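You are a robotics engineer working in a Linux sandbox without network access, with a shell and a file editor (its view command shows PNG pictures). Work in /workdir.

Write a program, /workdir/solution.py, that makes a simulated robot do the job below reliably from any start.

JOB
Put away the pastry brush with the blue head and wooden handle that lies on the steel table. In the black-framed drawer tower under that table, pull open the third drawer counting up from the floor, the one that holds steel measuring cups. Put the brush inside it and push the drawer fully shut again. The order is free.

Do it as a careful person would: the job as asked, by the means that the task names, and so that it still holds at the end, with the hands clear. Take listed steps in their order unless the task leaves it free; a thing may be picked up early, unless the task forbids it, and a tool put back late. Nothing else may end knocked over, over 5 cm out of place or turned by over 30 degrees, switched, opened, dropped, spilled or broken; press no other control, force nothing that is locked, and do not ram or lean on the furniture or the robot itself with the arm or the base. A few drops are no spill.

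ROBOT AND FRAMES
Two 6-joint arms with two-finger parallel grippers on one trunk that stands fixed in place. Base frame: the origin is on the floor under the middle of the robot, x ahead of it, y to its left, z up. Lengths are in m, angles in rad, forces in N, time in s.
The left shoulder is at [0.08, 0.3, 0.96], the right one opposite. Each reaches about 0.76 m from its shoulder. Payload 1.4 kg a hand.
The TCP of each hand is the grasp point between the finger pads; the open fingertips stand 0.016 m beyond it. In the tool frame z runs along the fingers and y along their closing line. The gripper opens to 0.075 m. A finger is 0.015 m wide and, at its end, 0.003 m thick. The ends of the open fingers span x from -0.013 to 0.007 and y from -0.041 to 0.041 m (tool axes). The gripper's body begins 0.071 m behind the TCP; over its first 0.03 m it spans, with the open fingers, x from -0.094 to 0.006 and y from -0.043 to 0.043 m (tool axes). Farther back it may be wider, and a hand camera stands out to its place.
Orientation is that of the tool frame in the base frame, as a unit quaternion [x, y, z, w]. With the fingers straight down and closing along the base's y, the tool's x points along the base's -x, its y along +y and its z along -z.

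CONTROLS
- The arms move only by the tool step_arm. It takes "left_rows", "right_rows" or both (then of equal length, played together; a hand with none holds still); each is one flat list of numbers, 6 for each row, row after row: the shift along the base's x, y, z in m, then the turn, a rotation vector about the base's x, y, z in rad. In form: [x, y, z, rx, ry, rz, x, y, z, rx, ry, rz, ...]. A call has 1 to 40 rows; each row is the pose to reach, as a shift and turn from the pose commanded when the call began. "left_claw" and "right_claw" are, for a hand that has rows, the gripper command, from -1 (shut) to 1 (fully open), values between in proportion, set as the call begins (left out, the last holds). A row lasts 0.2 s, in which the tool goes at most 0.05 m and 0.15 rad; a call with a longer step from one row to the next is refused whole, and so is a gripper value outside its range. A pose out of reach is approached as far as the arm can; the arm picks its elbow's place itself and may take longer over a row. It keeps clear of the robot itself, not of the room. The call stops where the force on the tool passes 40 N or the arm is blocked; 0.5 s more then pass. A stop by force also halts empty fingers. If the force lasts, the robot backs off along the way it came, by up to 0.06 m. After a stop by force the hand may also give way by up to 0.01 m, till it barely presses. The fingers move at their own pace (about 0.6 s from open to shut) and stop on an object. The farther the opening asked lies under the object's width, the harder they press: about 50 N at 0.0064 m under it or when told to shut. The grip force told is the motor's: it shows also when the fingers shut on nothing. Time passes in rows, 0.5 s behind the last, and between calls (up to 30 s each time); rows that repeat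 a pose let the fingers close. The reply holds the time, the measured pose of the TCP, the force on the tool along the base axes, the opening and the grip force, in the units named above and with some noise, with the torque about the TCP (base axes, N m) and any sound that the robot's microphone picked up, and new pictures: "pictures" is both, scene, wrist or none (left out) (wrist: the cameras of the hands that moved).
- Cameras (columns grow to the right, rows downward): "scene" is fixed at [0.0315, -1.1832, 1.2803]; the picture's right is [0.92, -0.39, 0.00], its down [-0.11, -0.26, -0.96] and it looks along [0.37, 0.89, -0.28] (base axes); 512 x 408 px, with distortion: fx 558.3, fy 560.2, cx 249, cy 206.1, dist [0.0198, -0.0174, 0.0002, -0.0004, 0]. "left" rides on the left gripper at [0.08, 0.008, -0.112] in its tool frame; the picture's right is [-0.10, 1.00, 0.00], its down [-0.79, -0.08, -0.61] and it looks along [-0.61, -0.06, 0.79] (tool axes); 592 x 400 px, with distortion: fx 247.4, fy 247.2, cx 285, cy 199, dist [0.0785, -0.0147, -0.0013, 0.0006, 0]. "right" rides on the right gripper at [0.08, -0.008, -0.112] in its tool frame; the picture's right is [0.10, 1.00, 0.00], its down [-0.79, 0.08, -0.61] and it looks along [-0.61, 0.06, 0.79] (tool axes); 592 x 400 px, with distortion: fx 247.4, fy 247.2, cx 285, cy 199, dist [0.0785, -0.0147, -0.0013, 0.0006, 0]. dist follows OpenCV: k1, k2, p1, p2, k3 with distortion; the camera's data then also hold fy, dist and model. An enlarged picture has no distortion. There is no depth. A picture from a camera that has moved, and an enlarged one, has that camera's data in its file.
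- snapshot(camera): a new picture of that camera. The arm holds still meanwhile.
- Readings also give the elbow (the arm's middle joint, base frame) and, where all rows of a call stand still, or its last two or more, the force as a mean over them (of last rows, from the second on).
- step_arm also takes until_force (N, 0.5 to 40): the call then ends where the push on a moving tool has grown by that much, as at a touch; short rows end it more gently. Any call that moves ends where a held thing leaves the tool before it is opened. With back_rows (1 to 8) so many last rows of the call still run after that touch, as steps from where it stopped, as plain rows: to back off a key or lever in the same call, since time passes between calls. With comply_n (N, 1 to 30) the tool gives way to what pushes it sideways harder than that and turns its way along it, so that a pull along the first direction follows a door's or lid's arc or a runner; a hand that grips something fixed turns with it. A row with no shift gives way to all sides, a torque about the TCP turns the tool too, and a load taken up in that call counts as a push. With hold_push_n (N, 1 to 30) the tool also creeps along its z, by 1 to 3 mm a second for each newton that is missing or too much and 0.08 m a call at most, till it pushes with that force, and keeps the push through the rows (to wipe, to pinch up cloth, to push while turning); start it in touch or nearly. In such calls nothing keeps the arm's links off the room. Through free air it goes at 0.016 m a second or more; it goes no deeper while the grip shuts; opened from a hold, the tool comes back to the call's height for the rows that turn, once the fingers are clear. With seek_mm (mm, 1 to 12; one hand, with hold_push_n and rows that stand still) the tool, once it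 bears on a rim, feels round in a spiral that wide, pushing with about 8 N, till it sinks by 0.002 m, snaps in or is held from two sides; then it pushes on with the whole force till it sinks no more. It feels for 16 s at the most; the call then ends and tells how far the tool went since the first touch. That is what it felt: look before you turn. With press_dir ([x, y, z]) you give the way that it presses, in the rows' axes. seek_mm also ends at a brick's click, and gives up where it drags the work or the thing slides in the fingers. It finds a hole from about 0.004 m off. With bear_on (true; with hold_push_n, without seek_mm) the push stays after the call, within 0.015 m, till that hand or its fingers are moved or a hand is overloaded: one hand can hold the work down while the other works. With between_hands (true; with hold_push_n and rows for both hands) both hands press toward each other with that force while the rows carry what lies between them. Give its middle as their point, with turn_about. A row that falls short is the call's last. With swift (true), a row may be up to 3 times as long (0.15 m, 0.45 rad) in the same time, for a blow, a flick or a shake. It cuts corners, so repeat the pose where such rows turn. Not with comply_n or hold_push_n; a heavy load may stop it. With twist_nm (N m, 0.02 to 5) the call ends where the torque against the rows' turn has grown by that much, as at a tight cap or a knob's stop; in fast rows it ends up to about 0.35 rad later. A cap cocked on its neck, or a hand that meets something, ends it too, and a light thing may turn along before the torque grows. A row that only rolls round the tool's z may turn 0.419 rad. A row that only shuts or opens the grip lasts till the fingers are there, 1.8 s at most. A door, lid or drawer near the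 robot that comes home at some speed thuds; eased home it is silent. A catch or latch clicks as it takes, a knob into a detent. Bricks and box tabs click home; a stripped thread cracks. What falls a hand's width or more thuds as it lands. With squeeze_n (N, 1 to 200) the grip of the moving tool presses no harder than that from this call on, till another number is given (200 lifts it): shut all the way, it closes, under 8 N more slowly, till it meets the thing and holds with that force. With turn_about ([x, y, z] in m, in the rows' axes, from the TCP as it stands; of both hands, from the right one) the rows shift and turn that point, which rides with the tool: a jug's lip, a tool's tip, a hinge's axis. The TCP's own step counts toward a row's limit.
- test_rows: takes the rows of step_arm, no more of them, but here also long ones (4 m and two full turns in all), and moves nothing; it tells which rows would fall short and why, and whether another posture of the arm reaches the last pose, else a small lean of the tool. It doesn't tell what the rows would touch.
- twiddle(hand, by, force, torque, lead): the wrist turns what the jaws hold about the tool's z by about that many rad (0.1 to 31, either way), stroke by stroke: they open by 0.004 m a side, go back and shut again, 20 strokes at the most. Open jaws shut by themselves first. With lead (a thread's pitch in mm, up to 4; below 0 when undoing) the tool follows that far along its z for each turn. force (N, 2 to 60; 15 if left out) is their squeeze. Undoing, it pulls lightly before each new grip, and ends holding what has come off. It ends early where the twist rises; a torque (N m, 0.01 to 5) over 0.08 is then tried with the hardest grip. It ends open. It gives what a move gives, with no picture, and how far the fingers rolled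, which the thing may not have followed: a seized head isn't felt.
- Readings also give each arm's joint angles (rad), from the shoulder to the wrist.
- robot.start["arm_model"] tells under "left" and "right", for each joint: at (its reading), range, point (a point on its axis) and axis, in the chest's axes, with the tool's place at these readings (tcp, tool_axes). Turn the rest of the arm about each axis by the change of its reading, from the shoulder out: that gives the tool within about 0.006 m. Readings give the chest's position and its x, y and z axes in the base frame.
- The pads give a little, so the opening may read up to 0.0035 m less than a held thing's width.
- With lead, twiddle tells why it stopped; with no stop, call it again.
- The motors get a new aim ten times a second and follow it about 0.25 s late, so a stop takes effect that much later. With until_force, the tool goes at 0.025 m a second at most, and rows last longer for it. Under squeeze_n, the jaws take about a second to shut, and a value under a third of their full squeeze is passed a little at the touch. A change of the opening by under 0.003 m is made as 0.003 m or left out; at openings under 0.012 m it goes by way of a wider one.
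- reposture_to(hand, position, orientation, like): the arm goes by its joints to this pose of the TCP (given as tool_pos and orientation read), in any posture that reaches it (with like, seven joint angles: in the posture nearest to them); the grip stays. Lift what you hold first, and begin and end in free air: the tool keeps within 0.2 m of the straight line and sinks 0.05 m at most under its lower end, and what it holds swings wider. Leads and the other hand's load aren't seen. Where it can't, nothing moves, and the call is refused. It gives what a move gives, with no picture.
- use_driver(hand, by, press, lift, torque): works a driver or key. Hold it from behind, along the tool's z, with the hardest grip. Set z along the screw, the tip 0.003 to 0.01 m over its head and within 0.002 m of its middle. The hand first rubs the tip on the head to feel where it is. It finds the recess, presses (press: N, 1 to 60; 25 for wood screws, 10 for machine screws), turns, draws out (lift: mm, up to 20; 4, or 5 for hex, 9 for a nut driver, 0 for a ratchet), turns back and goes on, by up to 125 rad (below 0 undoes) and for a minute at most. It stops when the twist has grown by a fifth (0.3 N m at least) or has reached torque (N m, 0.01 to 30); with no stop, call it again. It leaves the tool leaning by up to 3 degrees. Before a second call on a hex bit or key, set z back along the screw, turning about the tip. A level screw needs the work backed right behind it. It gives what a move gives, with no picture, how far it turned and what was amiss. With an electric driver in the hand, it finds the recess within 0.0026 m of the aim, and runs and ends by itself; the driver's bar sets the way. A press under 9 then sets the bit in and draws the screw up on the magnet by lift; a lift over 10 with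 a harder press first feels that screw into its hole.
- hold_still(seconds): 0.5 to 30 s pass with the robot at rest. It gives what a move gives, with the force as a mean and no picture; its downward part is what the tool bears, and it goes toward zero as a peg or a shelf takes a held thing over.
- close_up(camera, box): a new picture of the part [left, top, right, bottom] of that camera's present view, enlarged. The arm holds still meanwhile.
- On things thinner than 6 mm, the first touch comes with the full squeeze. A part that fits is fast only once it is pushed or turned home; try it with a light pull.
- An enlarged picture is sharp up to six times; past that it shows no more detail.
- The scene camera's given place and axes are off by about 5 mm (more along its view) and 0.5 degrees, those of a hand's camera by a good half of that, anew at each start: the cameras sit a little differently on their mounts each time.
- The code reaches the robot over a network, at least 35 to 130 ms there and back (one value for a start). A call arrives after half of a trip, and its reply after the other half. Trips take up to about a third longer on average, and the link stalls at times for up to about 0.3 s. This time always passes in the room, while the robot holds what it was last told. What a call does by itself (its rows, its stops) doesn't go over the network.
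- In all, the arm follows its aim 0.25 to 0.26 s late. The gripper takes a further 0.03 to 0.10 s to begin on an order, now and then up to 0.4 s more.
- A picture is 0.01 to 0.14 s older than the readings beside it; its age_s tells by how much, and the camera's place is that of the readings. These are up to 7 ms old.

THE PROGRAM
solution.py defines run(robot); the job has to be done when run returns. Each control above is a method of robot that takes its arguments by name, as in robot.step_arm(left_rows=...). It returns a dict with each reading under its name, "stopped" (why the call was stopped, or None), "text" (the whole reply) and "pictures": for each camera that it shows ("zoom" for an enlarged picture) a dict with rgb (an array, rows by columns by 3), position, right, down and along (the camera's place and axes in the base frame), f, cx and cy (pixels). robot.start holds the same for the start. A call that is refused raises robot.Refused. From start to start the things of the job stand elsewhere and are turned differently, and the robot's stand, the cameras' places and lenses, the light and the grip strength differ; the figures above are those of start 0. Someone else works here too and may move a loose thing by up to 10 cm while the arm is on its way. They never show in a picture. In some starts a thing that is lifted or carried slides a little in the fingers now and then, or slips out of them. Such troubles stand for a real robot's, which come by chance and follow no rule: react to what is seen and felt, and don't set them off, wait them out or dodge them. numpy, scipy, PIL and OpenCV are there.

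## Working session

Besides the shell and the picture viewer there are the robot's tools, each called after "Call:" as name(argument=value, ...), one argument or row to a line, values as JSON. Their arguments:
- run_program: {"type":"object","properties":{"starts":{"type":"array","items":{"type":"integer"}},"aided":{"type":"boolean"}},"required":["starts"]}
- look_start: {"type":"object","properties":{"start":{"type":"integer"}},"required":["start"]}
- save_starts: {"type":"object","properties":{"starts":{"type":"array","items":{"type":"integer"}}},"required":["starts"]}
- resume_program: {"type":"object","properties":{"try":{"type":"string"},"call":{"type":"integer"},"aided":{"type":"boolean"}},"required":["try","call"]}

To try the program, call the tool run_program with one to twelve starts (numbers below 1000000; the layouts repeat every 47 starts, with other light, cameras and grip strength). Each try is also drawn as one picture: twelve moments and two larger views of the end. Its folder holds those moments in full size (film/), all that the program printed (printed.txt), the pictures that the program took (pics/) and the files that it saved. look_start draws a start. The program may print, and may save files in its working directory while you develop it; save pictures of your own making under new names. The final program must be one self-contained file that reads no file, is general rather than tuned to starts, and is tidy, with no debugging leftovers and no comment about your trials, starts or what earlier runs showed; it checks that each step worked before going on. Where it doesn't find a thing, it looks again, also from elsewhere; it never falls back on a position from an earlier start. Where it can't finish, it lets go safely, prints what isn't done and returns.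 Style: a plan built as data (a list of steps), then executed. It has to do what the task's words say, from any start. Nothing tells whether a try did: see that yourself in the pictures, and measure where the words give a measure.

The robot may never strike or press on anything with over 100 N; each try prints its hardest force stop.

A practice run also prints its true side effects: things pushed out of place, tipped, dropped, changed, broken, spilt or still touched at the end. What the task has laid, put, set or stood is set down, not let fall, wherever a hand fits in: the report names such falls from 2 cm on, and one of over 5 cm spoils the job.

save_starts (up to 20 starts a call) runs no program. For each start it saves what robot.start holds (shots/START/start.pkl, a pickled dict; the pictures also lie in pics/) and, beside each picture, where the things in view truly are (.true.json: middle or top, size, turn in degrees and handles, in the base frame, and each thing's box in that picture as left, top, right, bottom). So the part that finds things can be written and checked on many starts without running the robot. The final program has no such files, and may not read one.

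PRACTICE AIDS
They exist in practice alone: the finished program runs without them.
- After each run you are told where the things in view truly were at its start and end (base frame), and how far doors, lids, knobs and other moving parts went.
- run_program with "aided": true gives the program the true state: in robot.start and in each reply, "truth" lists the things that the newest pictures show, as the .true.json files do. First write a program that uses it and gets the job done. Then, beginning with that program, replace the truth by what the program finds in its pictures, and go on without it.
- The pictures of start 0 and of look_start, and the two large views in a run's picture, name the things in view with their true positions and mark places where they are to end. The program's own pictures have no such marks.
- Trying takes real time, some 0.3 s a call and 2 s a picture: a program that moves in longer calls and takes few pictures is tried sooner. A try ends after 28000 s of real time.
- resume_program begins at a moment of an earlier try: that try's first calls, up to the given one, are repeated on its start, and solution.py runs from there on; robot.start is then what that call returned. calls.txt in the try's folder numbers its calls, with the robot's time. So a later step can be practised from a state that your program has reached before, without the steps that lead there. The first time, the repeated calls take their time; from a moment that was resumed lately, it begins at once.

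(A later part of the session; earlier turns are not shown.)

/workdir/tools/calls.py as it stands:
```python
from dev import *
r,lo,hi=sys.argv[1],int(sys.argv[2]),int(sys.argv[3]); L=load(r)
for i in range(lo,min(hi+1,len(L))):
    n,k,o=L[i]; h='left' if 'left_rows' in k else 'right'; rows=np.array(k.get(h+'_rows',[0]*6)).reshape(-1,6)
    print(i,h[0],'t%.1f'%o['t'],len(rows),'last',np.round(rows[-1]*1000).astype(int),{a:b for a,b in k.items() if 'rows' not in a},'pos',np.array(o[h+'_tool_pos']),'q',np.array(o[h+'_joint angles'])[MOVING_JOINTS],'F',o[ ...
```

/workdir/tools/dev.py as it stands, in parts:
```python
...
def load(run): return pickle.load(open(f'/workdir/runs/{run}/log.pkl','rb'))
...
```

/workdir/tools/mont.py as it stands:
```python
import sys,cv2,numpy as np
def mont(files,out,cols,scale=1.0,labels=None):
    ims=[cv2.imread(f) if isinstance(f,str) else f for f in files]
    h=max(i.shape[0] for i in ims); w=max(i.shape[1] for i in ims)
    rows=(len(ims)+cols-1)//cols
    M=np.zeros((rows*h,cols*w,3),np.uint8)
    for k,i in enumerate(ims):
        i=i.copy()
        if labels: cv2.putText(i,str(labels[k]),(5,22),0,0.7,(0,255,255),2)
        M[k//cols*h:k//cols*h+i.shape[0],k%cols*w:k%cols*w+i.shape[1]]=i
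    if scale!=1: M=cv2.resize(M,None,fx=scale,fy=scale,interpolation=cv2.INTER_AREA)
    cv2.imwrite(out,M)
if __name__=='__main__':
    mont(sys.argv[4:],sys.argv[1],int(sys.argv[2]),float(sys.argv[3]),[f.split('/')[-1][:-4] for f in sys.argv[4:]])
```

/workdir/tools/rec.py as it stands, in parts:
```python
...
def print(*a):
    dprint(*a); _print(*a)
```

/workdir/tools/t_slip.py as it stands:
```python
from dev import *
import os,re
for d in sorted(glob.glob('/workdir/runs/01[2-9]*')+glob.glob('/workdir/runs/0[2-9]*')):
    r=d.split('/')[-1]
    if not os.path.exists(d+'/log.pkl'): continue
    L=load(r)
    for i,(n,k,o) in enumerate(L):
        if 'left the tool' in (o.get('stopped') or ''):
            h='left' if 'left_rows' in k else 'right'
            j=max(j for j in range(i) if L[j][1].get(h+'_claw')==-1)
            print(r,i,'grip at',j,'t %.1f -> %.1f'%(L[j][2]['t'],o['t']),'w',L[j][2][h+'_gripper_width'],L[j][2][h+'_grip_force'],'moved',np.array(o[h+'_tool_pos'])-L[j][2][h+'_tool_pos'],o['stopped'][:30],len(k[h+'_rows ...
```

```bash
cd /workdir/tools; python t_slip.py | tail -4; sed -n '/== pick/,$p' ../runs/028_start141/dbg.txt | grep -v "sight\|^{" | cut -c1-170;  sed -n '/== push/,$p' ../runs/028_start126/dbg.txt | cut -c1-170; a=$(grep "== push" ../runs/028_start126/dbg.txt | awk '{print $NF}'); python - <<E
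from dev import *
L=load('028_start126')
for i in range($a+2,len(L)):
    n,k,o=L[i]; h='left' if 'left_rows' in k else 'right'; print(i,o[h+'_tool_pos'],o[h+'_ft_force'],[t['now'] for t in o['truth'] if t['name']=='third tower drawer'])
for i,(n,k,o) in enumerate(load('028_start129')):
    if o.get('stopped'): print(i,o['stopped'][:100])
E
grep -n "==\|feel" ../runs/028_start129/dbg.txt | cut -c1-200
```

```text
028_start122 49 grip at 48 t 133.2 -> 135.9 w 0.0162 57.8 moved [-0.013  0.008  0.032] stopped in row 9 (left hand):  14 []
028_start128 57 grip at 55 t 145.7 -> 154.2 w 0.0351 49.8 moved [-0.103  0.034  0.127] stopped in row 5 (right hand): 30 []
028_start141 48 grip at 46 t 123.9 -> 131.8 w 0.0164 49.4 moved [-0.076  0.124  0.068] stopped in row 5 (right hand): 23 []
028_start141 80 grip at 78 t 210.1 -> 217.9 w 0.0164 49.9 moved [-0.134  0.021  0.074] stopped in row 5 (right hand): 20 []
== pick up the brush 33
brush [-0.0486 -0.2251  0.9052] 14.029571350945098 ('true', array([-0.0467, -0.2224,  0.906 ]), 13, 0)
 pinch right station -0.075 pitch/skew/tilt [60.  0.  0.]
  close 72 1.0 0.40273092363832236 [ 1.2402  0.7378 -0.8814  0.0104 -0.1977 -0.0273]
  touch [-0.1771 -0.7994  2.9171  0.127   0.1201 -0.2987] [ 0.5 -0.2  4.1] elbow 1.6554480978139068
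  closed 0.0164 0.017036363636363634
== lay the brush in the drawer 48
place 0.0134 [ 0.1415 -0.0121  0.5254] [3.5078 4.8286 0.3744] [-0.1437 -0.0121  1.    ]
Could not lay the brush in the drawer: the brush slipped out of the fingers.
== see that the brush lies inside 49
Could not see that the brush lies inside: the brush is not to be seen in the drawer.
== find room beside the measuring cups 61
cups [ 0.107  0.054  0.038  0.124 -0.079  0.038]
== pick up the brush 65
brush [-0.0895 -0.1437  0.8974] 22.88267838500708 ('true', array([-0.094 , -0.1397,  0.905 ]), 23, 0)
 pinch right station -0.075 pitch/skew/tilt [60.  0.  0.]
  close 72 1.0 0.42005518751065074 [ 0.5461  1.0447 -1.1472  0.0798 -0.2512 -0.0807]
  touch [-0.7577  0.1529  3.3319 -0.2055 -0.1085  0.0831] [-0.3  0.5  1.4] elbow 1.7266805148453286
  closed 0.0164 0.017036363636363634
== lay the brush in the drawer 80
place 0.0136 [ 0.1405 -0.0138  0.525 ] [1.859  4.5557 0.0602] [-0.0838 -0.0035  1.    ]
Could not lay the brush in the drawer: the brush slipped out of the fingers.
== see that the brush lies inside 81
  inside 0.5445 [ 0.2146 -0.0939  0.5401] -134.9760165486449 ('true', array([-0.0688, -0.0968,  0.559 ]), -159, 31)
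== push the drawer shut 85
stroke left [0.    0.115 0.59 ] 0 0.0 [20. 65.] 0.035
  feel 14 2 [37.5699  0.8732  6.9964 -0.1897 -0.5219 -0.2174] [-11.2   0.2   9.2]  [-0.0]
== take the hands away 107
The brush is in the third drawer, and the drawer is shut.
Not done as asked: the brush fell into the drawer and was not set down.
== push the drawer shut 78
stroke left [0.    0.115 0.59 ] 1 0.0 [25. 50.] 0.032
  feel 14 1 [35.7195  0.4437  9.525  -0.204  -1.186   0.0665] [ 2.8 -0.2 -3.6]  [0.0012]
  sight left 1 74 0.82 0.0028 [-6.6247 -6.4643 -0.7884  0.581  -0.625   1.294 ]
== take the hands away 100
The brush is in the third drawer, and the drawer is shut.
80 [0.6387, 0.1997, 0.5608] [-5.9, 0.4, 4.4] [0.0296]
81 [0.6429, 0.1993, 0.559] [-4.7, 0.0, 4.3] [0.0263]
82 [0.645, 0.1991, 0.5581] [-4.6, 0.2, 3.2] [0.0242]
83 [0.6471, 0.1998, 0.5574] [-4.6, 0.0, 3.1] [0.0225]
84 [0.648, 0.2004, 0.557] [-3.2, -0.2, -1.9] [0.0218]
85 [0.6488, 0.1997, 0.5569] [-4.4, -0.2, -0.1] [0.0211]
86 [0.6533, 0.2001, 0.5572] [-4.7, 0.5, 2.3] [0.0167]
87 [0.6533, 0.2001, 0.5573] [-3.4, 0.1, 1.7] [0.0166]
88 [0.6576, 0.2006, 0.5568] [-6.5, 0.8, 4.4] [0.0124]
89 [0.6584, 0.1997, 0.5572] [-1.4, 1.4, -2.5] [0.0116]
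90 [0.6609, 0.2002, 0.5571] [-3.8, 0.1, 0.9] [0.0094]
91 [0.6614, 0.2004, 0.5573] [-3.4, 0.2, 1.1] [0.0093]
92 [0.666, 0.2005, 0.5571] [-5.5, 0.7, 4.2] [0.0044]
93 [0.6662, 0.2004, 0.5576] [-1.4, -0.2, -0.5] [0.0043]
94 [0.6692, 0.2008, 0.557] [-5.9, 0.8, 4.6] [0.0013]
95 [0.6693, 0.1999, 0.5577] [2.8, -0.2, -3.6] [0.0012]
96 [0.6693, 0.1999, 0.5577] [1.3, 0.0, -4.2] [0.0012]
97 [0.6368, 0.1993, 0.5716] [2.9, 1.5, -4.9] [0.0011]
98 [0.6108, 0.199, 0.591] [1.9, -0.3, -4.1] [0.0011]
99 [0.6108, 0.199, 0.591] [2.4, -0.2, -3.9] [0.0011]
100 [0.4002, 0.2985, 0.8926] [-1.6, 0.3, -1.0] [0.0011]
24 stopped in row 4 (left hand): the force on the tool passed its limit at 40 N (the readings are from 
1:== find the drawer tower 1
6:== pull the third drawer open 12
9:  feel 6 1 [3.2917 0.6981 0.6586 0.0244 0.1475 0.0998] [-0.9 -0.5  0. ] stopped in row 4 (left hand): the force on the tool passed its limit a [-0.0]
12:== find room beside the measuring cups 29
16:== pick up the brush 32
50:== lay the brush in the drawer 121
56:== see that the brush lies inside 133
59:== push the drawer shut 136
61:  feel 13 2 [39.3276 -0.0914 12.7703  0.2546 -1.9691  0.2868] [-19.9   3.1  13.9]  [-0.0]
63:== take the hands away 157
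```

```bash
cd /workdir; sed -n 6,11p runs/028_start129/dbg.txt | cut -c1-200; sed -n 6,11p runs/026_start114/dbg.txt | cut -c1-200; cd tools; python calls.py 028_start129 17 25 | cut -c1-190; cd ..; cat > solution.py <<'E'
def run(robot):
    o = robot.step_arm(left_rows=[0] * 6, pictures="both")
    robot.close_up(camera="left", box=[185, 100, 385, 300])
    robot.step_arm(left_rows=[0.0015,0,-0.001,0,0,0,0.003,0,-0.002,0,0,0,0.003,0,-0.002,0,0,0], pictures="wrist")
    print(o["text"][:400])
E
```

```text
== pull the third drawer open 12
stroke left [-0.024  0.05   0.59 ] 1 0.0 [30. 40.] 0.017
  sight left 1 95 0.81 0.0 [-0.7527  1.8273  0.3408  0.2278 -0.0276  0.0514]
  feel 6 1 [3.2917 0.6981 0.6586 0.0244 0.1475 0.0998] [-0.9 -0.5  0. ] stopped in row 4 (left hand): the force on the tool passed its limit a [-0.0]
 gripped 0.01 [-1.7892  0.3697 -1.1463 -2.7685 15.3218  6.0973] [-3.2  0.4  2.8]
 pulled 0.2760714195709364 0.01 [ 3.9 -1.7 -2.6]
== pull the third drawer open 12
stroke left [-0.024  0.04   0.59 ] 1 0.0 [30. 40.] 0.021
  sight left 1 101 0.81 0.0001 [ 1.1167 -4.261  -0.8629  0.2239 -0.3975  0.5836]
  feel 6 1 [ 3.3099  0.6437 -1.8519  0.2081  0.8383  0.1739] [-5.193   1.5241  2.5   ] stopped in row 5 (left hand): the force on the tool passed its limit a [-0.0]
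 gripped 0.0097 [1.2135 0.658  0.7632 6.1397 9.6557 1.3837] [-3.1939  1.3148  1.7   ]
 pulled 0.275342448100947 0.0097 [ 7.4902 -2.1347 -3.8   ]
17 l t46.2 4 last [ 2  0  2  1 -2 -1] {} pos [0.682 0.137 0.598] q [ 0.244  1.705  1.045 -0.616  1.78   1.78 ] F [-4.1, 0.7, 3.2] w 0.0323 0.0  
18 l t47.8 5 last [ 4  0 -2  2 -3  2] {} pos [0.687 0.137 0.598] q [ 0.243  1.719  1.004 -0.592  1.777  1.78 ] F [-4.8, 0.7, 3.5] w 0.0323 0.1  
19 l t49.4 5 last [ 2  0 -5 -1  1 -2] {} pos [0.689 0.136 0.594] q [ 0.243  1.745  0.962 -0.574  1.778  1.78 ] F [-5.5, 0.5, 4.3] w 0.0323 0.1  
20 l t50.9 5 last [ 3  0 -2  0  1  0] {} pos [0.692 0.137 0.591] q [ 0.239  1.768  0.918 -0.553  1.775  1.778] F [-5.9, 1.3, 5.1] w 0.0323 0.0  
21 l t52.5 5 last [ 4 -1 -1  1  2 -1] {} pos [0.697 0.136 0.591] q [ 0.239  1.791  0.864 -0.524  1.775  1.777] F [-6.0, 1.1, 5.1] w 0.0323 0.1  
22 l t54.0 5 last [ 3  0 -2  0  3  0] {} pos [0.7   0.137 0.588] q [ 0.234  1.812  0.82  -0.497  1.766  1.772] F [-6.4, 0.7, 5.1] w 0.0323 0.0  
23 l t55.6 5 last [ 3 -1 -2 -2 -3 13] {} pos [0.703 0.136 0.585] q [ 0.236  1.845  0.759 -0.471  1.772  1.773] F [-5.8, 1.5, 5.3] w 0.0323 0.0  
24 l t56.8 5 last [ 4  1  0 -5 -1 -4] {} pos [0.704 0.136 0.584] q [ 0.236  1.857  0.74  -0.464  1.77   1.775] F [-0.9, -0.5, 0.0] w 0.0323 0.0 stopped in row 4 (left hand): the force on the
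25 l t58.2 3 last [0 0 0 0 0 0] {'left_claw': -1.0} pos [0.706 0.136 0.588] q [ 0.236  1.857  0.733 -0.473  1.77   1.766] F [-3.2, 0.4, 2.8] w 0.01 52.9  
```

Call:
resume_program(
  try="028_start129",
  call=23,
  aided=true,
)

```text
start 129: the program ran to its end; ended at 58 s after 3 calls; force stops 0; side effects: tower drawer3 is still touched; picture: runs/029_start129/film.png
truly, at the start (base frame, m): third tower drawer middle [0.9, 0.086, 0.541], slid to 0.0 (shut 0.0, open 0.27); pastry brush middle [0.8, -0.128, 0.906], turned -131.0 degrees
truly, at the end (base frame, m): third tower drawer middle [0.9, 0.086, 0.541], slid to -0.0 (shut 0.0, open 0.27); pastry brush middle [0.8, -0.128, 0.906], turned -131.0 degrees; measuring cup middle [0.87, 0.146, 0.544], turned 8.0 degrees; fourth tower drawer middle [0.9, 0.086, 0.66], slid to 0.0 (shut 0.0, open 0.27); top tower drawer middle [0.9, 0.086, 0.755], slid to 0.0 (shut 0.0, open 0.27); second tower drawer middle [0.901, 0.086, 0.357], slid to 0.0 (shut 0.0, open 0.27)
truly, parts that move: third tower drawer slides from 0 (shut) to 270 (open) mm: 0 at the start, 0 to 0 on the way, -0 at the end; top tower drawer slides from 0 (shut) to 270 (open) mm: 0 at the start, 0 to 0 on the way, 0 at the end; fourth tower drawer slides from 0 (shut) to 270 (open) mm: 0 at the start, 0 to 0 on the way, 0 at the end; second tower drawer slides from 0 (shut) to 270 (open) mm: 0 at the start, 0 to 0 on the way, 0 at the end
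t: 56.3
left_tool_pos: [0.7033, 0.1361, 0.5853]
left_orientation: [0.641, -0.592, 0.358, -0.332]
left_ft_force: [-5.9, 1.0, 5.6]
left_mean force: [-6.24, 1.69, 5.27]
left_moment: [-0.01, -0.04, -0.04]
left_gripper_width: 0.0323
left_grip_force: 0.1
left_joint angles: [0.236, 1.845, 0.0, 0.759, -0.471, 1.772, 1.773]
left_elbow: [0.327, 0.236, 0.889]
right_tool_pos: [0.3974, -0.2991, 0.8841]
right_o
```

```bash
cd /workdir/tools; python - <<'E'
import cv2,glob
from mont import mont
f=sorted(glob.glob('/workdir/runs/029_start129/pics/*.png')); print(f)
mont([cv2.resize(cv2.imread(x),(560,420)) for x in f],'/workdir/view/a.png',2,1,[x[-14:] for x in f])
E
```

```text
['/workdir/runs/029_start129/pics/033_left.png', '/workdir/runs/029_start129/pics/033_scene.png', '/workdir/runs/029_start129/pics/034_zoom.png', '/workdir/runs/029_start129/pics/035_left.png']
```

View /workdir/view/a.png

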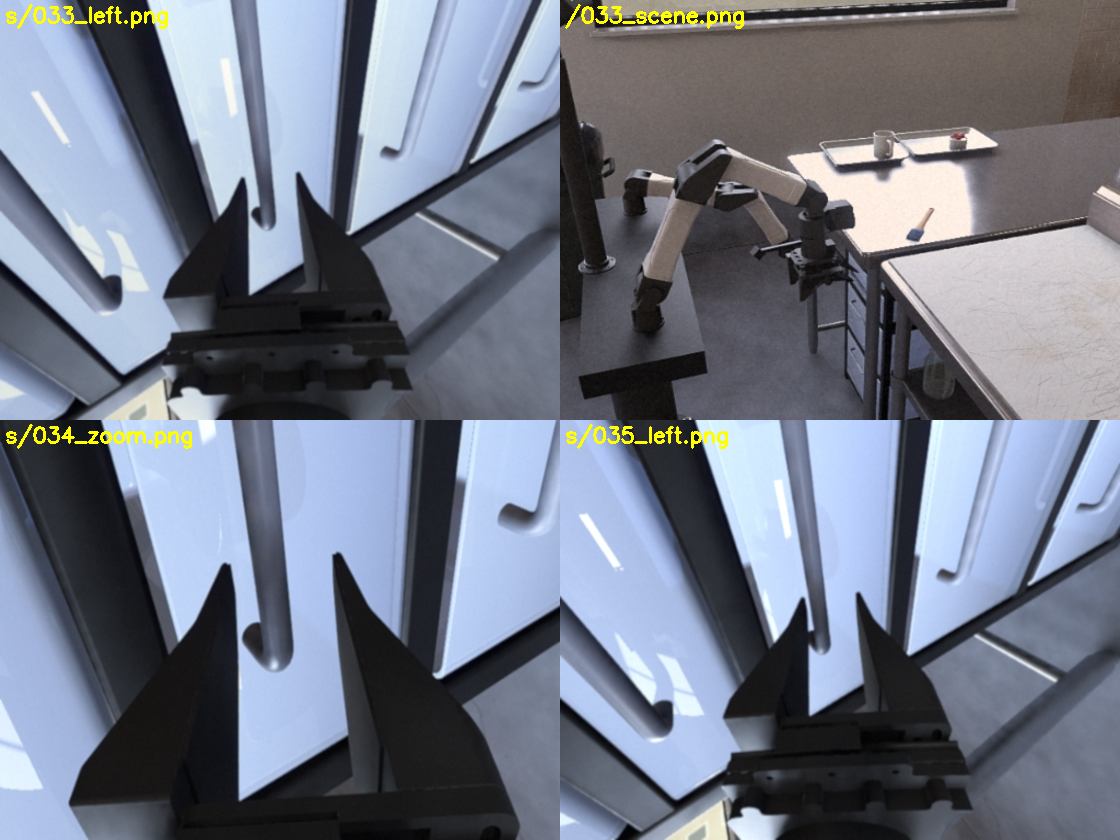

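```bash
cd /workdir; ls; wc -l src/*; cat tools/build.sh; cat tools/ed.py
```

```text
__pycache__
exp1.py
exp2.py
exp3.py
exp4.py
exp5.py
exp6.py
exp7.py
exp8.py
exp9.py
old
pics
runs
shots
solution.py
src
start0
tools
view
  131 src/a_base.py
  111 src/b_view.py
  142 src/c_tower.py
   94 src/d_brush.py
   40 src/e_cups.py
  147 src/f_arm.py
  315 src/g_motion.py
  198 src/h_drawer.py
  100 src/i_grips.py
  228 src/j_fetch.py
   84 src/k_place.py
   62 src/l_plan.py
 1652 total
#!/bin/bash
# usage: build.sh [experiment file]; "final" leaves the recorder and the debug lines out
cd /workdir
if [ "$1" = final ]; then cat src/*.py | grep -v '#dbg' > solution.py; else cat src/*.py $1 tools/rec.py | sed '/#dbg/s/print(/dprint(/g' > solution.py; fi
python -m py_compile solution.py && wc -l solution.py
def sub(p,a,b,cnt=1):
    p='/workdir/src/'+p; s=open(p).read(); assert s.count(a)>=1,(p,a); open(p,'w').write(s.replace(a,b,cnt))
def between(p,a,b,new):
    p='/workdir/src/'+p; s=open(p).read(); i=s.index(a); j=s.index(b,i) if b else len(s); open(p,'w').write(s[:i]+new+s[j:])
```

```bash
cd /workdir; cat src/a_base.py src/b_view.py src/c_tower.py
```

```text
"""Put the pastry brush into the third drawer of the tower and shut the drawer.

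The arms' readings are off by up to a centimetre and several degrees, so every close move
is aimed from a hand picture: a model of the tower, the brush or the open drawer is fitted
to the picture, which tells where the hand truly is relative to that thing.

Places are given in the tower's frame: origin on the floor under the middle of its front,
x into the tower, y to its left, z up.
"""
import re
from collections import namedtuple
from itertools import combinations, product

import cv2
import numpy as np
from scipy.ndimage import map_coordinates
from scipy.optimize import least_squares
from scipy.spatial.transform import Rotation

EX, EY, EZ = np.eye(3)
SIDE = {"left": 1, "right": -1}

# The furniture's measures (m).
FRONT_HALF, FRAME_HALF, FRAME_PROUD = 0.153, 0.1575, 0.004
FRONT_SPANS = [(0.049, 0.266), (0.2925, 0.488), (0.5145, 0.620), (0.6465, 0.7155), (0.7413, 0.810)]
BAR_HEIGHTS = [0.235, 0.458, 0.590, 0.685, 0.780]
BAR_OUT, BAR_RADIUS, BAR_HALF = 0.024, 0.005, 0.075
THIRD = 2
DRAWER_FLOOR, DRAWER_RIM, DRAWER_WALL = 0.518, 0.615, 0.006
TABLE_TOP, TABLE_UNDER, TABLE_FRONT, TABLE_RIGHT, TABLE_LEFT = 0.90, 0.845, -0.143, -0.325, 0.44


class Trouble(Exception):
    """A step did not work; the message says what was seen or felt."""


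class Slip(Trouble):
    """The brush left this arm's fingers."""

    def __init__(self, arm):
        super().__init__("the brush slipped out of the fingers")
        self.arm = arm


# ---------------------------------------------------------------- geometry

def turn(vector):
    return Rotation.from_rotvec(vector).as_matrix()


def turn_of(matrix):
    return Rotation.from_matrix(matrix).as_rotvec()


def euler(order, *angles):
    """Rotation matrices from intrinsic turns; the angles broadcast against each other."""
    angles = np.stack(np.broadcast_arrays(*angles), -1).astype(float)
    flat = Rotation.from_euler(order, angles.reshape(-1, len(order))).as_matrix()
    return flat.reshape(angles.shape[:-1] + (3, 3))


def unit(v):
    return v / (np.linalg.norm(v, axis=-1, keepdims=True) + 1e-12)


def wrap(angle):
    return (angle + np.pi) % (2 * np.pi) - np.pi


def grid(*axes):
    return [a.ravel() for a in np.meshgrid(*axes, indexing="ij")]


class Pose:
    """A place p and axes R, or a whole array of them."""

    def __init__(self, p, R=np.eye(3)):
        self.p, self.R = np.asarray(p, float), np.asarray(R, float)
        if self.p.shape[:-1] != self.R.shape[:-2]:
            self.p, self.R = np.broadcast_arrays(self.p[..., None], self.R)
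            self.p = self.p[..., 0]

    def __matmul__(self, other):
        return Pose(self.p + (self.R @ other.p[..., None])[..., 0], self.R @ other.R)

    def __getitem__(self, index):
        return Pose(self.p[index], self.R[index])

    def inverse(self):
        R = np.swapaxes(self.R, -1, -2)
        return Pose(-(R @ self.p[..., None])[..., 0], R)

    def place(self, points):
        return points @ np.swapaxes(self.R, -1, -2) + self.p[..., None, :]

    def shifted(self, shift):
        return Pose(self.p + shift, self.R)

    def backed(self, distance):
        return Pose(self.p - distance * self.R[..., 2], self.R)

    def nudged(self, step):
        """Shifted by the first three numbers of step, and turned about its own place by the next three."""
        return Pose(self.p + step[..., :3], turn(step[..., 3:6]) @ self.R)

    def step_to(self, other):
        return np.concatenate([other.p - self.p, turn_of(other.R @ np.swapaxes(self.R, -1, -2))], -1)

    @property
    def yaw(self):
        return np.arctan2(self.R[..., 1, 0], self.R[..., 0, 0])


ORIGIN = Pose(np.zeros(3))


def flat_pose(x, y, z, yaw):
    return Pose(np.stack(np.broadcast_arrays(x, y, z), -1), euler("Z", yaw))


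def solve(misfit, x, spread, soft, rounds=3):
    """Robust least squares; spread is how far each unknown is expected to lie from zero."""
    x, spread = np.array(x, float), np.asarray(spread, float)
    for _ in range(rounds):
        r = misfit(x)
        J = np.stack([(misfit(x + 1e-5 * e) - r) / 1e-5 for e in np.eye(len(x))], 1)
        weight = 1 / (soft ** 2 + r ** 2)
        normal = J.T @ (J * weight[:, None]) + np.diag(spread ** -2.0)
        x -= np.linalg.solve(normal, J.T @ (weight * r) + x / spread ** 2)
    return x


# ---------------------------------------------------------------- pictures

FINGER = np.array([  # tool x, distance from the pad, tool z
    [0.007, 0, 0.016], [0.007, 0.003, 0.016], [-0.008, 0, 0.016], [-0.008, 0.003, 0.016],
    [0.004, 0, -0.058], [0.004, 0.026, -0.056], [-0.062, 0, -0.040], [-0.094, 0, -0.058],
    [-0.094, 0.026, -0.058], [0.004, 0.026, -0.071], [-0.094, 0.026, -0.071]])
RAIL = np.stack(grid([-0.094, 0.006], [-0.043, 0.043], [-0.066, -0.095]), 1)


def finger(side, opening):
    return (FINGER + [0, opening / 2, 0]) * [1, side, 1]


class View:
    """A picture, its lens, and where its camera sits on the hand."""

    def __init__(self, picture, tool, opening):
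        self.rgb = np.asarray(picture["rgb"])
        self.focal = np.array([picture["f"], picture.get("fy", picture["f"])])
        self.centre = np.array([picture["cx"], picture["cy"]])
        self.dist = np.array(picture.get("dist", np.zeros(5)), float)
        axes = np.c_[picture["right"], picture["down"], picture["along"]]
        camera = Pose(picture["position"], Rotation.from_matrix(axes).as_matrix())
        self.tool, self.opening, self.mount = tool, opening, tool.inverse() @ camera
        smooth = cv2.GaussianBlur(self.rgb.astype(np.float32), (0, 0), 0.7)
        self.grey, self.warmth = smooth.mean(2), smooth[..., 0] - smooth[..., 2]
        self.tint = cv2.GaussianBlur(self.warmth / (self.grey + 20), (0, 0), 1.0)
        self.tint -= np.median(self.tint)
        self.free = self._beside_gripper()

    def _beside_gripper(self):
        covered = np.zeros(self.grey.shape, np.uint8)
        fingers = [finger(s, self.opening) for s in (1, -1)]
        for part in fingers + [np.vstack([RAIL] + [f[-2:] for f in fingers])]:
            hull = cv2.convexHull(self.project(part, ORIGIN).astype(np.int32))
            cv2.fillConvexPoly(covered, hull, 1)
        return cv2.dilate(covered, cv2.getStructuringElement(cv2.MORPH_ELLIPSE, (15, 15))) == 0

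    def project(self, points, tool):
        camera = tool @ self.mount
        q = (points - camera.p) @ camera.R
        depth = np.maximum(q[..., 2], 1e-3)
        x, y = q[..., 0] / depth, q[..., 1] / depth
        r2 = np.minimum(x * x + y * y, 3.0)
        k1, k2, p1, p2, k3 = self.dist
        gain = 1 + r2 * (k1 + r2 * (k2 + r2 * k3))
        bent = np.stack([x * gain + 2 * p1 * x * y + p2 * (r2 + 2 * x * x),
                         y * gain + p1 * (r2 + 2 * y * y) + 2 * p2 * x * y], -1)
        return bent * self.focal + self.centre

    def on_level(self, pixels, tool, height):
        """Where the rays through these pixels meet a level plane (nan if they never do)."""
        camera = tool @ self.mount
        lens = np.array([[self.focal[0], 0, self.centre[0]], [0, self.focal[1], self.centre[1]], [0, 0, 1]])
        plain = cv2.undistortPoints(np.asarray(pixels, float).reshape(-1, 1, 2), lens, self.dist)[:, 0]
        rays = np.c_[plain, np.ones(len(plain))] @ camera.R.T
        length = (height - camera.p[2]) / rays[:, 2]
        return camera.p + rays * np.where(length > 0, length, np.nan)[:, None]

    def shows(self, pixels):
        """Which pixels lie in the picture and beside the gripper."""
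        rows, columns = self.free.shape
        u, v = pixels[..., 0], pixels[..., 1]
        inside = (u > 2) & (u < columns - 3) & (v > 2) & (v < rows - 3)
        return inside & self.free[np.clip(v, 0, rows - 1).astype(int), np.clip(u, 0, columns - 1).astype(int)]

    @staticmethod
    def sample(image, pixels):
        return map_coordinates(image, [pixels[..., 1], pixels[..., 0]], order=1, mode="nearest")

    def edges(self, image, outline, tool, reach):
        """Look across each outline point for the steepest fall of image, going outward.

        An outline is (points, directions along it, directions outward). Gives the pixels
        found, the outward normals in the picture and the height of each fall.
        """
        points, along, outward = outline
        at = self.project(points, tool)
        tangent = unit(self.project(points + 1e-4 * along, tool) - at)
        normal = np.c_[-tangent[:, 1], tangent[:, 0]]
        normal *= np.sign(np.sum(normal * (self.project(points + 1e-4 * outward, tool) - at), 1))[:, None]
        steps = np.arange(-reach - 1, reach + 1.01, 0.25)
        values = self.sample(image, at[:, None] + steps[:, None] * normal[:, None])
        fall = values[:, :-8] - values[:, 8:]
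        best = np.argmax(fall * (1 - 0.3 * (steps[4:-4] / reach) ** 2), 1)
        height = fall[np.arange(len(at)), best] * (best > 0) * (best < fall.shape[1] - 1)
        return at + steps[best + 4][:, None] * normal, normal, height


def track(view, image, model, x, spread, reaches, least):
    """Fit unknowns x so that an outline lies on the picture's edges.

    model(x) gives (tool pose, outline, which points should show). Gives the fitted x and,
    for each point, whether it should show and whether it lies on an edge.
    """
    for reach in reaches:
        tool, outline, open_to_view = model(x)
        found, normal, height = view.edges(image, outline, tool, reach)
        expected = open_to_view & view.shows(view.project(outline[0], tool))
        used = expected & (height > least) & view.shows(found)

        def misfit(y):
            moved_tool, moved, _ = model(y)
            return np.sum((view.project(moved[0][used], moved_tool) - found[used]) * normal[used], 1)

        x = solve(misfit, x, spread, max(0.8, reach / 3), 2)
    fits = used.copy()
    fits[used] = np.abs(misfit(x)) < 1.5
    return x, expected, fits


# ---------------------------------------------------------------- the tower

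# The tool's true pose, how far the third drawer stands out, and the number and share of edge points that fit.
TowerFit = namedtuple("TowerFit", "tool slide count share")


def front_edges(eye):
    """Rows (drawer, whether it slides with it, point, along, outward) for the white fronts and their bars.

    Above a front and on its near side the white reaches to the black frame.
    """
    rows = []
    for k, (low, high) in enumerate(FRONT_SPANS):
        for y in np.linspace(-0.135, 0.135, 19):
            rows += [(k, 1, 0, y, low, *EY, *-EZ), (k, 0, 0, y, high, *EY, *EZ)]
        for side in (1, -1):
            near = side * eye[1] > FRONT_HALF
            x, y = (-FRAME_PROUD, side * FRAME_HALF) if near else (0, side * FRONT_HALF)
            rows += [(k, not near, x, y, z, *EZ, *side * EY) for z in np.arange(low + 0.015, high - 0.012, 0.012)]
            bar = np.array([-BAR_OUT, 0, BAR_HEIGHTS[k]])
            across = side * unit(np.cross(EY, bar - eye))
            rows += [(k, 1, *(bar + BAR_RADIUS * across + y * EY), *EY, *-across)
                     for y in np.linspace(-0.055, 0.055, 9)]
    return np.array(rows, float)


def drawer_edges(eye, slide):
    """The same rows for the silhouette of the third drawer where it stands out; all but its rim is rounded."""
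    low, high = np.array([-0.002, -FRONT_HALF, FRONT_SPANS[THIRD][0]]), np.array([slide, FRONT_HALF, DRAWER_RIM])
    faces = [(-EX, low), (EY, high), (-EY, low), (EZ, high), (-EZ, low)]
    eye, rows = eye + slide * EX, []
    for (a, on_a), (b, on_b) in combinations(faces, 2):
        along = np.abs(np.cross(a, b))
        if along.any() and ((eye - on_a) @ a > 0) != ((eye - on_b) @ b > 0):
            corner = np.abs(a) * on_a + np.abs(b) * on_b
            normal = unit(np.cross(along, corner - eye))
            normal *= np.sign(normal @ (a + b))
            corner += (0 if (a + b)[2] > 0 else 0.005) * (normal - a - b)
            rows += [(THIRD, 1, *(corner + s * along), *along, *normal)
                     for s in np.arange(low @ along + 0.02, high @ along - 0.02, 0.012)]
    return np.array(rows, float).reshape(-1, 11)


def cup_edges(eye, slide, cups):
    """The same rows for the silhouettes of the cups' bowls in the open drawer."""
    rows = []
    for (x, y, radius), angle in product(cups, np.radians(range(0, 360, 18))):
        if radius == CUP_RADIUS:
            out = np.array([np.cos(angle), np.sin(angle), 0])
            radius, z = (CUP_FOOT, DRAWER_FLOOR) if out @ (eye - [x, y, 0]) > radius else (radius, CUP_TOP)
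            point = [x, y, z] + radius * out
            if not any(hidden_by(wall, point, eye) for wall in drawer_walls(slide)):
                rows.append((THIRD, 1, *(point + slide * EX), *np.cross(EZ, out), *-out))
    return np.array(rows, float).reshape(-1, 11)


def hidden_by(box, points, eye):
    """Which points a box (low corner, high corner) hides from the eye."""
    shares = np.array([(corner - eye) / (points - eye + 1e-9) for corner in box])
    return np.maximum(shares.min(0).max(-1), 0) < np.minimum(shares.max(0).min(-1), 0.99)


def behind_table(points, eye):
    return hidden_by(table_boxes()[0], points, eye)


def fit_tower(view, guess, slide, spread, reaches, cups=()):
    """Refine a guess of the tool's pose and the drawer's slide; spread is for those seven numbers."""
    eye = (guess @ view.mount).p
    rows = front_edges(eye)
    if slide > 0.05:
        rows = rows[(rows[:, 0] != THIRD) & ~hidden_by(drawer_block(slide)[0], rows[:, 2:5], eye)]
        rows = np.vstack([rows, drawer_edges(eye, slide), cup_edges(eye, slide, cups)])
    points, along, outward = rows[:, 2:5], rows[:, 5:8], rows[:, 8:]
    pulled = np.outer((rows[:, 0] == THIRD) * rows[:, 1], -EX)
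    shown = ~behind_table(points + slide * pulled, eye)
    is_bar = points[:, 0] < -0.01
    least = np.where(is_bar, 0.05, 0.12) * np.percentile(view.grey, 97)

    def model(x):
        return guess.nudged(x), (points + (slide + x[6]) * pulled, along, outward), shown

    x, expected, fits = track(view, view.grey, model, np.zeros(7), spread, reaches, least)
    count = fits[~is_bar].sum()
    return TowerFit(guess.nudged(x), slide + x[6], count, count / max(expected[~is_bar].sum(), 1))


def rough_poses(view, guess, chance):
    """Of many tool poses scattered widely round a guess, those that best lay the fronts on white and the frame on black."""
    eye = (guess @ view.mount).p
    rows = front_edges(eye)
    rows = rows[(rows[:, 2] > -0.01) & ~behind_table(rows[:, 2:5], eye)][::2]
    tools = guess.nudged(chance.normal(size=(2500, 6)) * np.repeat([0.018, 0.09], 3))
    inside, outside = (view.project(tools.inverse().place(rows[:, 2:5] + away * rows[:, 8:]), ORIGIN)
                       for away in (-0.012, 0.012))
    contrast = (view.sample(view.grey, inside) - view.sample(view.grey, outside)) / np.percentile(view.grey, 97)
    scores = np.sum(np.clip(contrast, -0.4, 0.4) * view.shows(inside) * view.shows(outside), 1)
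    return [tools[k] for k in np.argsort(-scores)[:4]]


def bright_quadrangles(view):
    """The corners of bright four-sided patches that lie wholly in view."""
    found = []
    for share in (0.45, 0.6, 0.75):
        bright = (view.grey > share * np.percentile(view.grey, 99)).astype(np.uint8)
        for contour in cv2.findContours(bright, cv2.RETR_EXTERNAL, cv2.CHAIN_APPROX_SIMPLE)[0]:
            hull = cv2.convexHull(contour)
            corners = cv2.approxPolyDP(hull, 0.025 * cv2.arcLength(hull, True), True)[:, 0].astype(float)
            if (len(corners) == 4 and cv2.contourArea(contour) > max(300, 0.75 * cv2.contourArea(hull))
                    and view.shows(corners).all()
                    and all(np.linalg.norm(corners.mean(0) - c.mean(0)) > 4 for c in found)):
                found.append(corners)
    return found


def search_tower(view):
    """Try each bright patch as each drawer front; gives a list of the best fit, if there is one."""
    fits = []
    for corners in bright_quadrangles(view):
        for low, high in FRONT_SPANS:
            front = np.array([[0, FRONT_HALF, low], [0, -FRONT_HALF, low],
                              [0, -FRONT_HALF, high], [0, FRONT_HALF, high]])
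            for pixels in (np.roll(c, k, 0) for c in (corners, corners[::-1]) for k in range(4)):
                rough = view.on_level(pixels, view.tool, front[:, 2])
                across = (rough[0] + rough[3] - rough[1] - rough[2]) / 2
                if not (across[1] > 0.05 and 0.2 < np.linalg.norm(across) < 0.45
                        and np.linalg.norm((rough[0] + rough[1] - rough[2] - rough[3])[:2]) < 0.2):
                    continue
                middle = rough.mean(0)
                start = flat_pose(*middle[:2], 0, np.arctan2(-across[0], across[1])).inverse() @ view.tool
                x = solve(lambda x: (view.project(front, start.nudged(x)) - pixels).ravel(),
                          np.zeros(6), [0.2, 0.2, 0.01, 0.05, 0.05, 0.5], 2.0, 6)
                if np.abs(view.project(front, start.nudged(x)) - pixels).max() > 6:
                    continue
                fit = fit_tower(view, start.nudged(x), 0, [0.05, 0.05, 0.01, 0.05, 0.05, 0.1, 1e-4],
                                (8, 6, 4, 3, 2))
                tilt, rise = np.linalg.norm(fit.tool.R[2] - view.tool.R[2]), fit.tool.p[2] - view.tool.p[2]
                if fit.count > 70 and fit.share > 0.55 and tilt < 0.2 and abs(rise) < 0.04:
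                    fits.append(fit)
    return sorted(fits, key=lambda fit: fit.count)[-1:]
```

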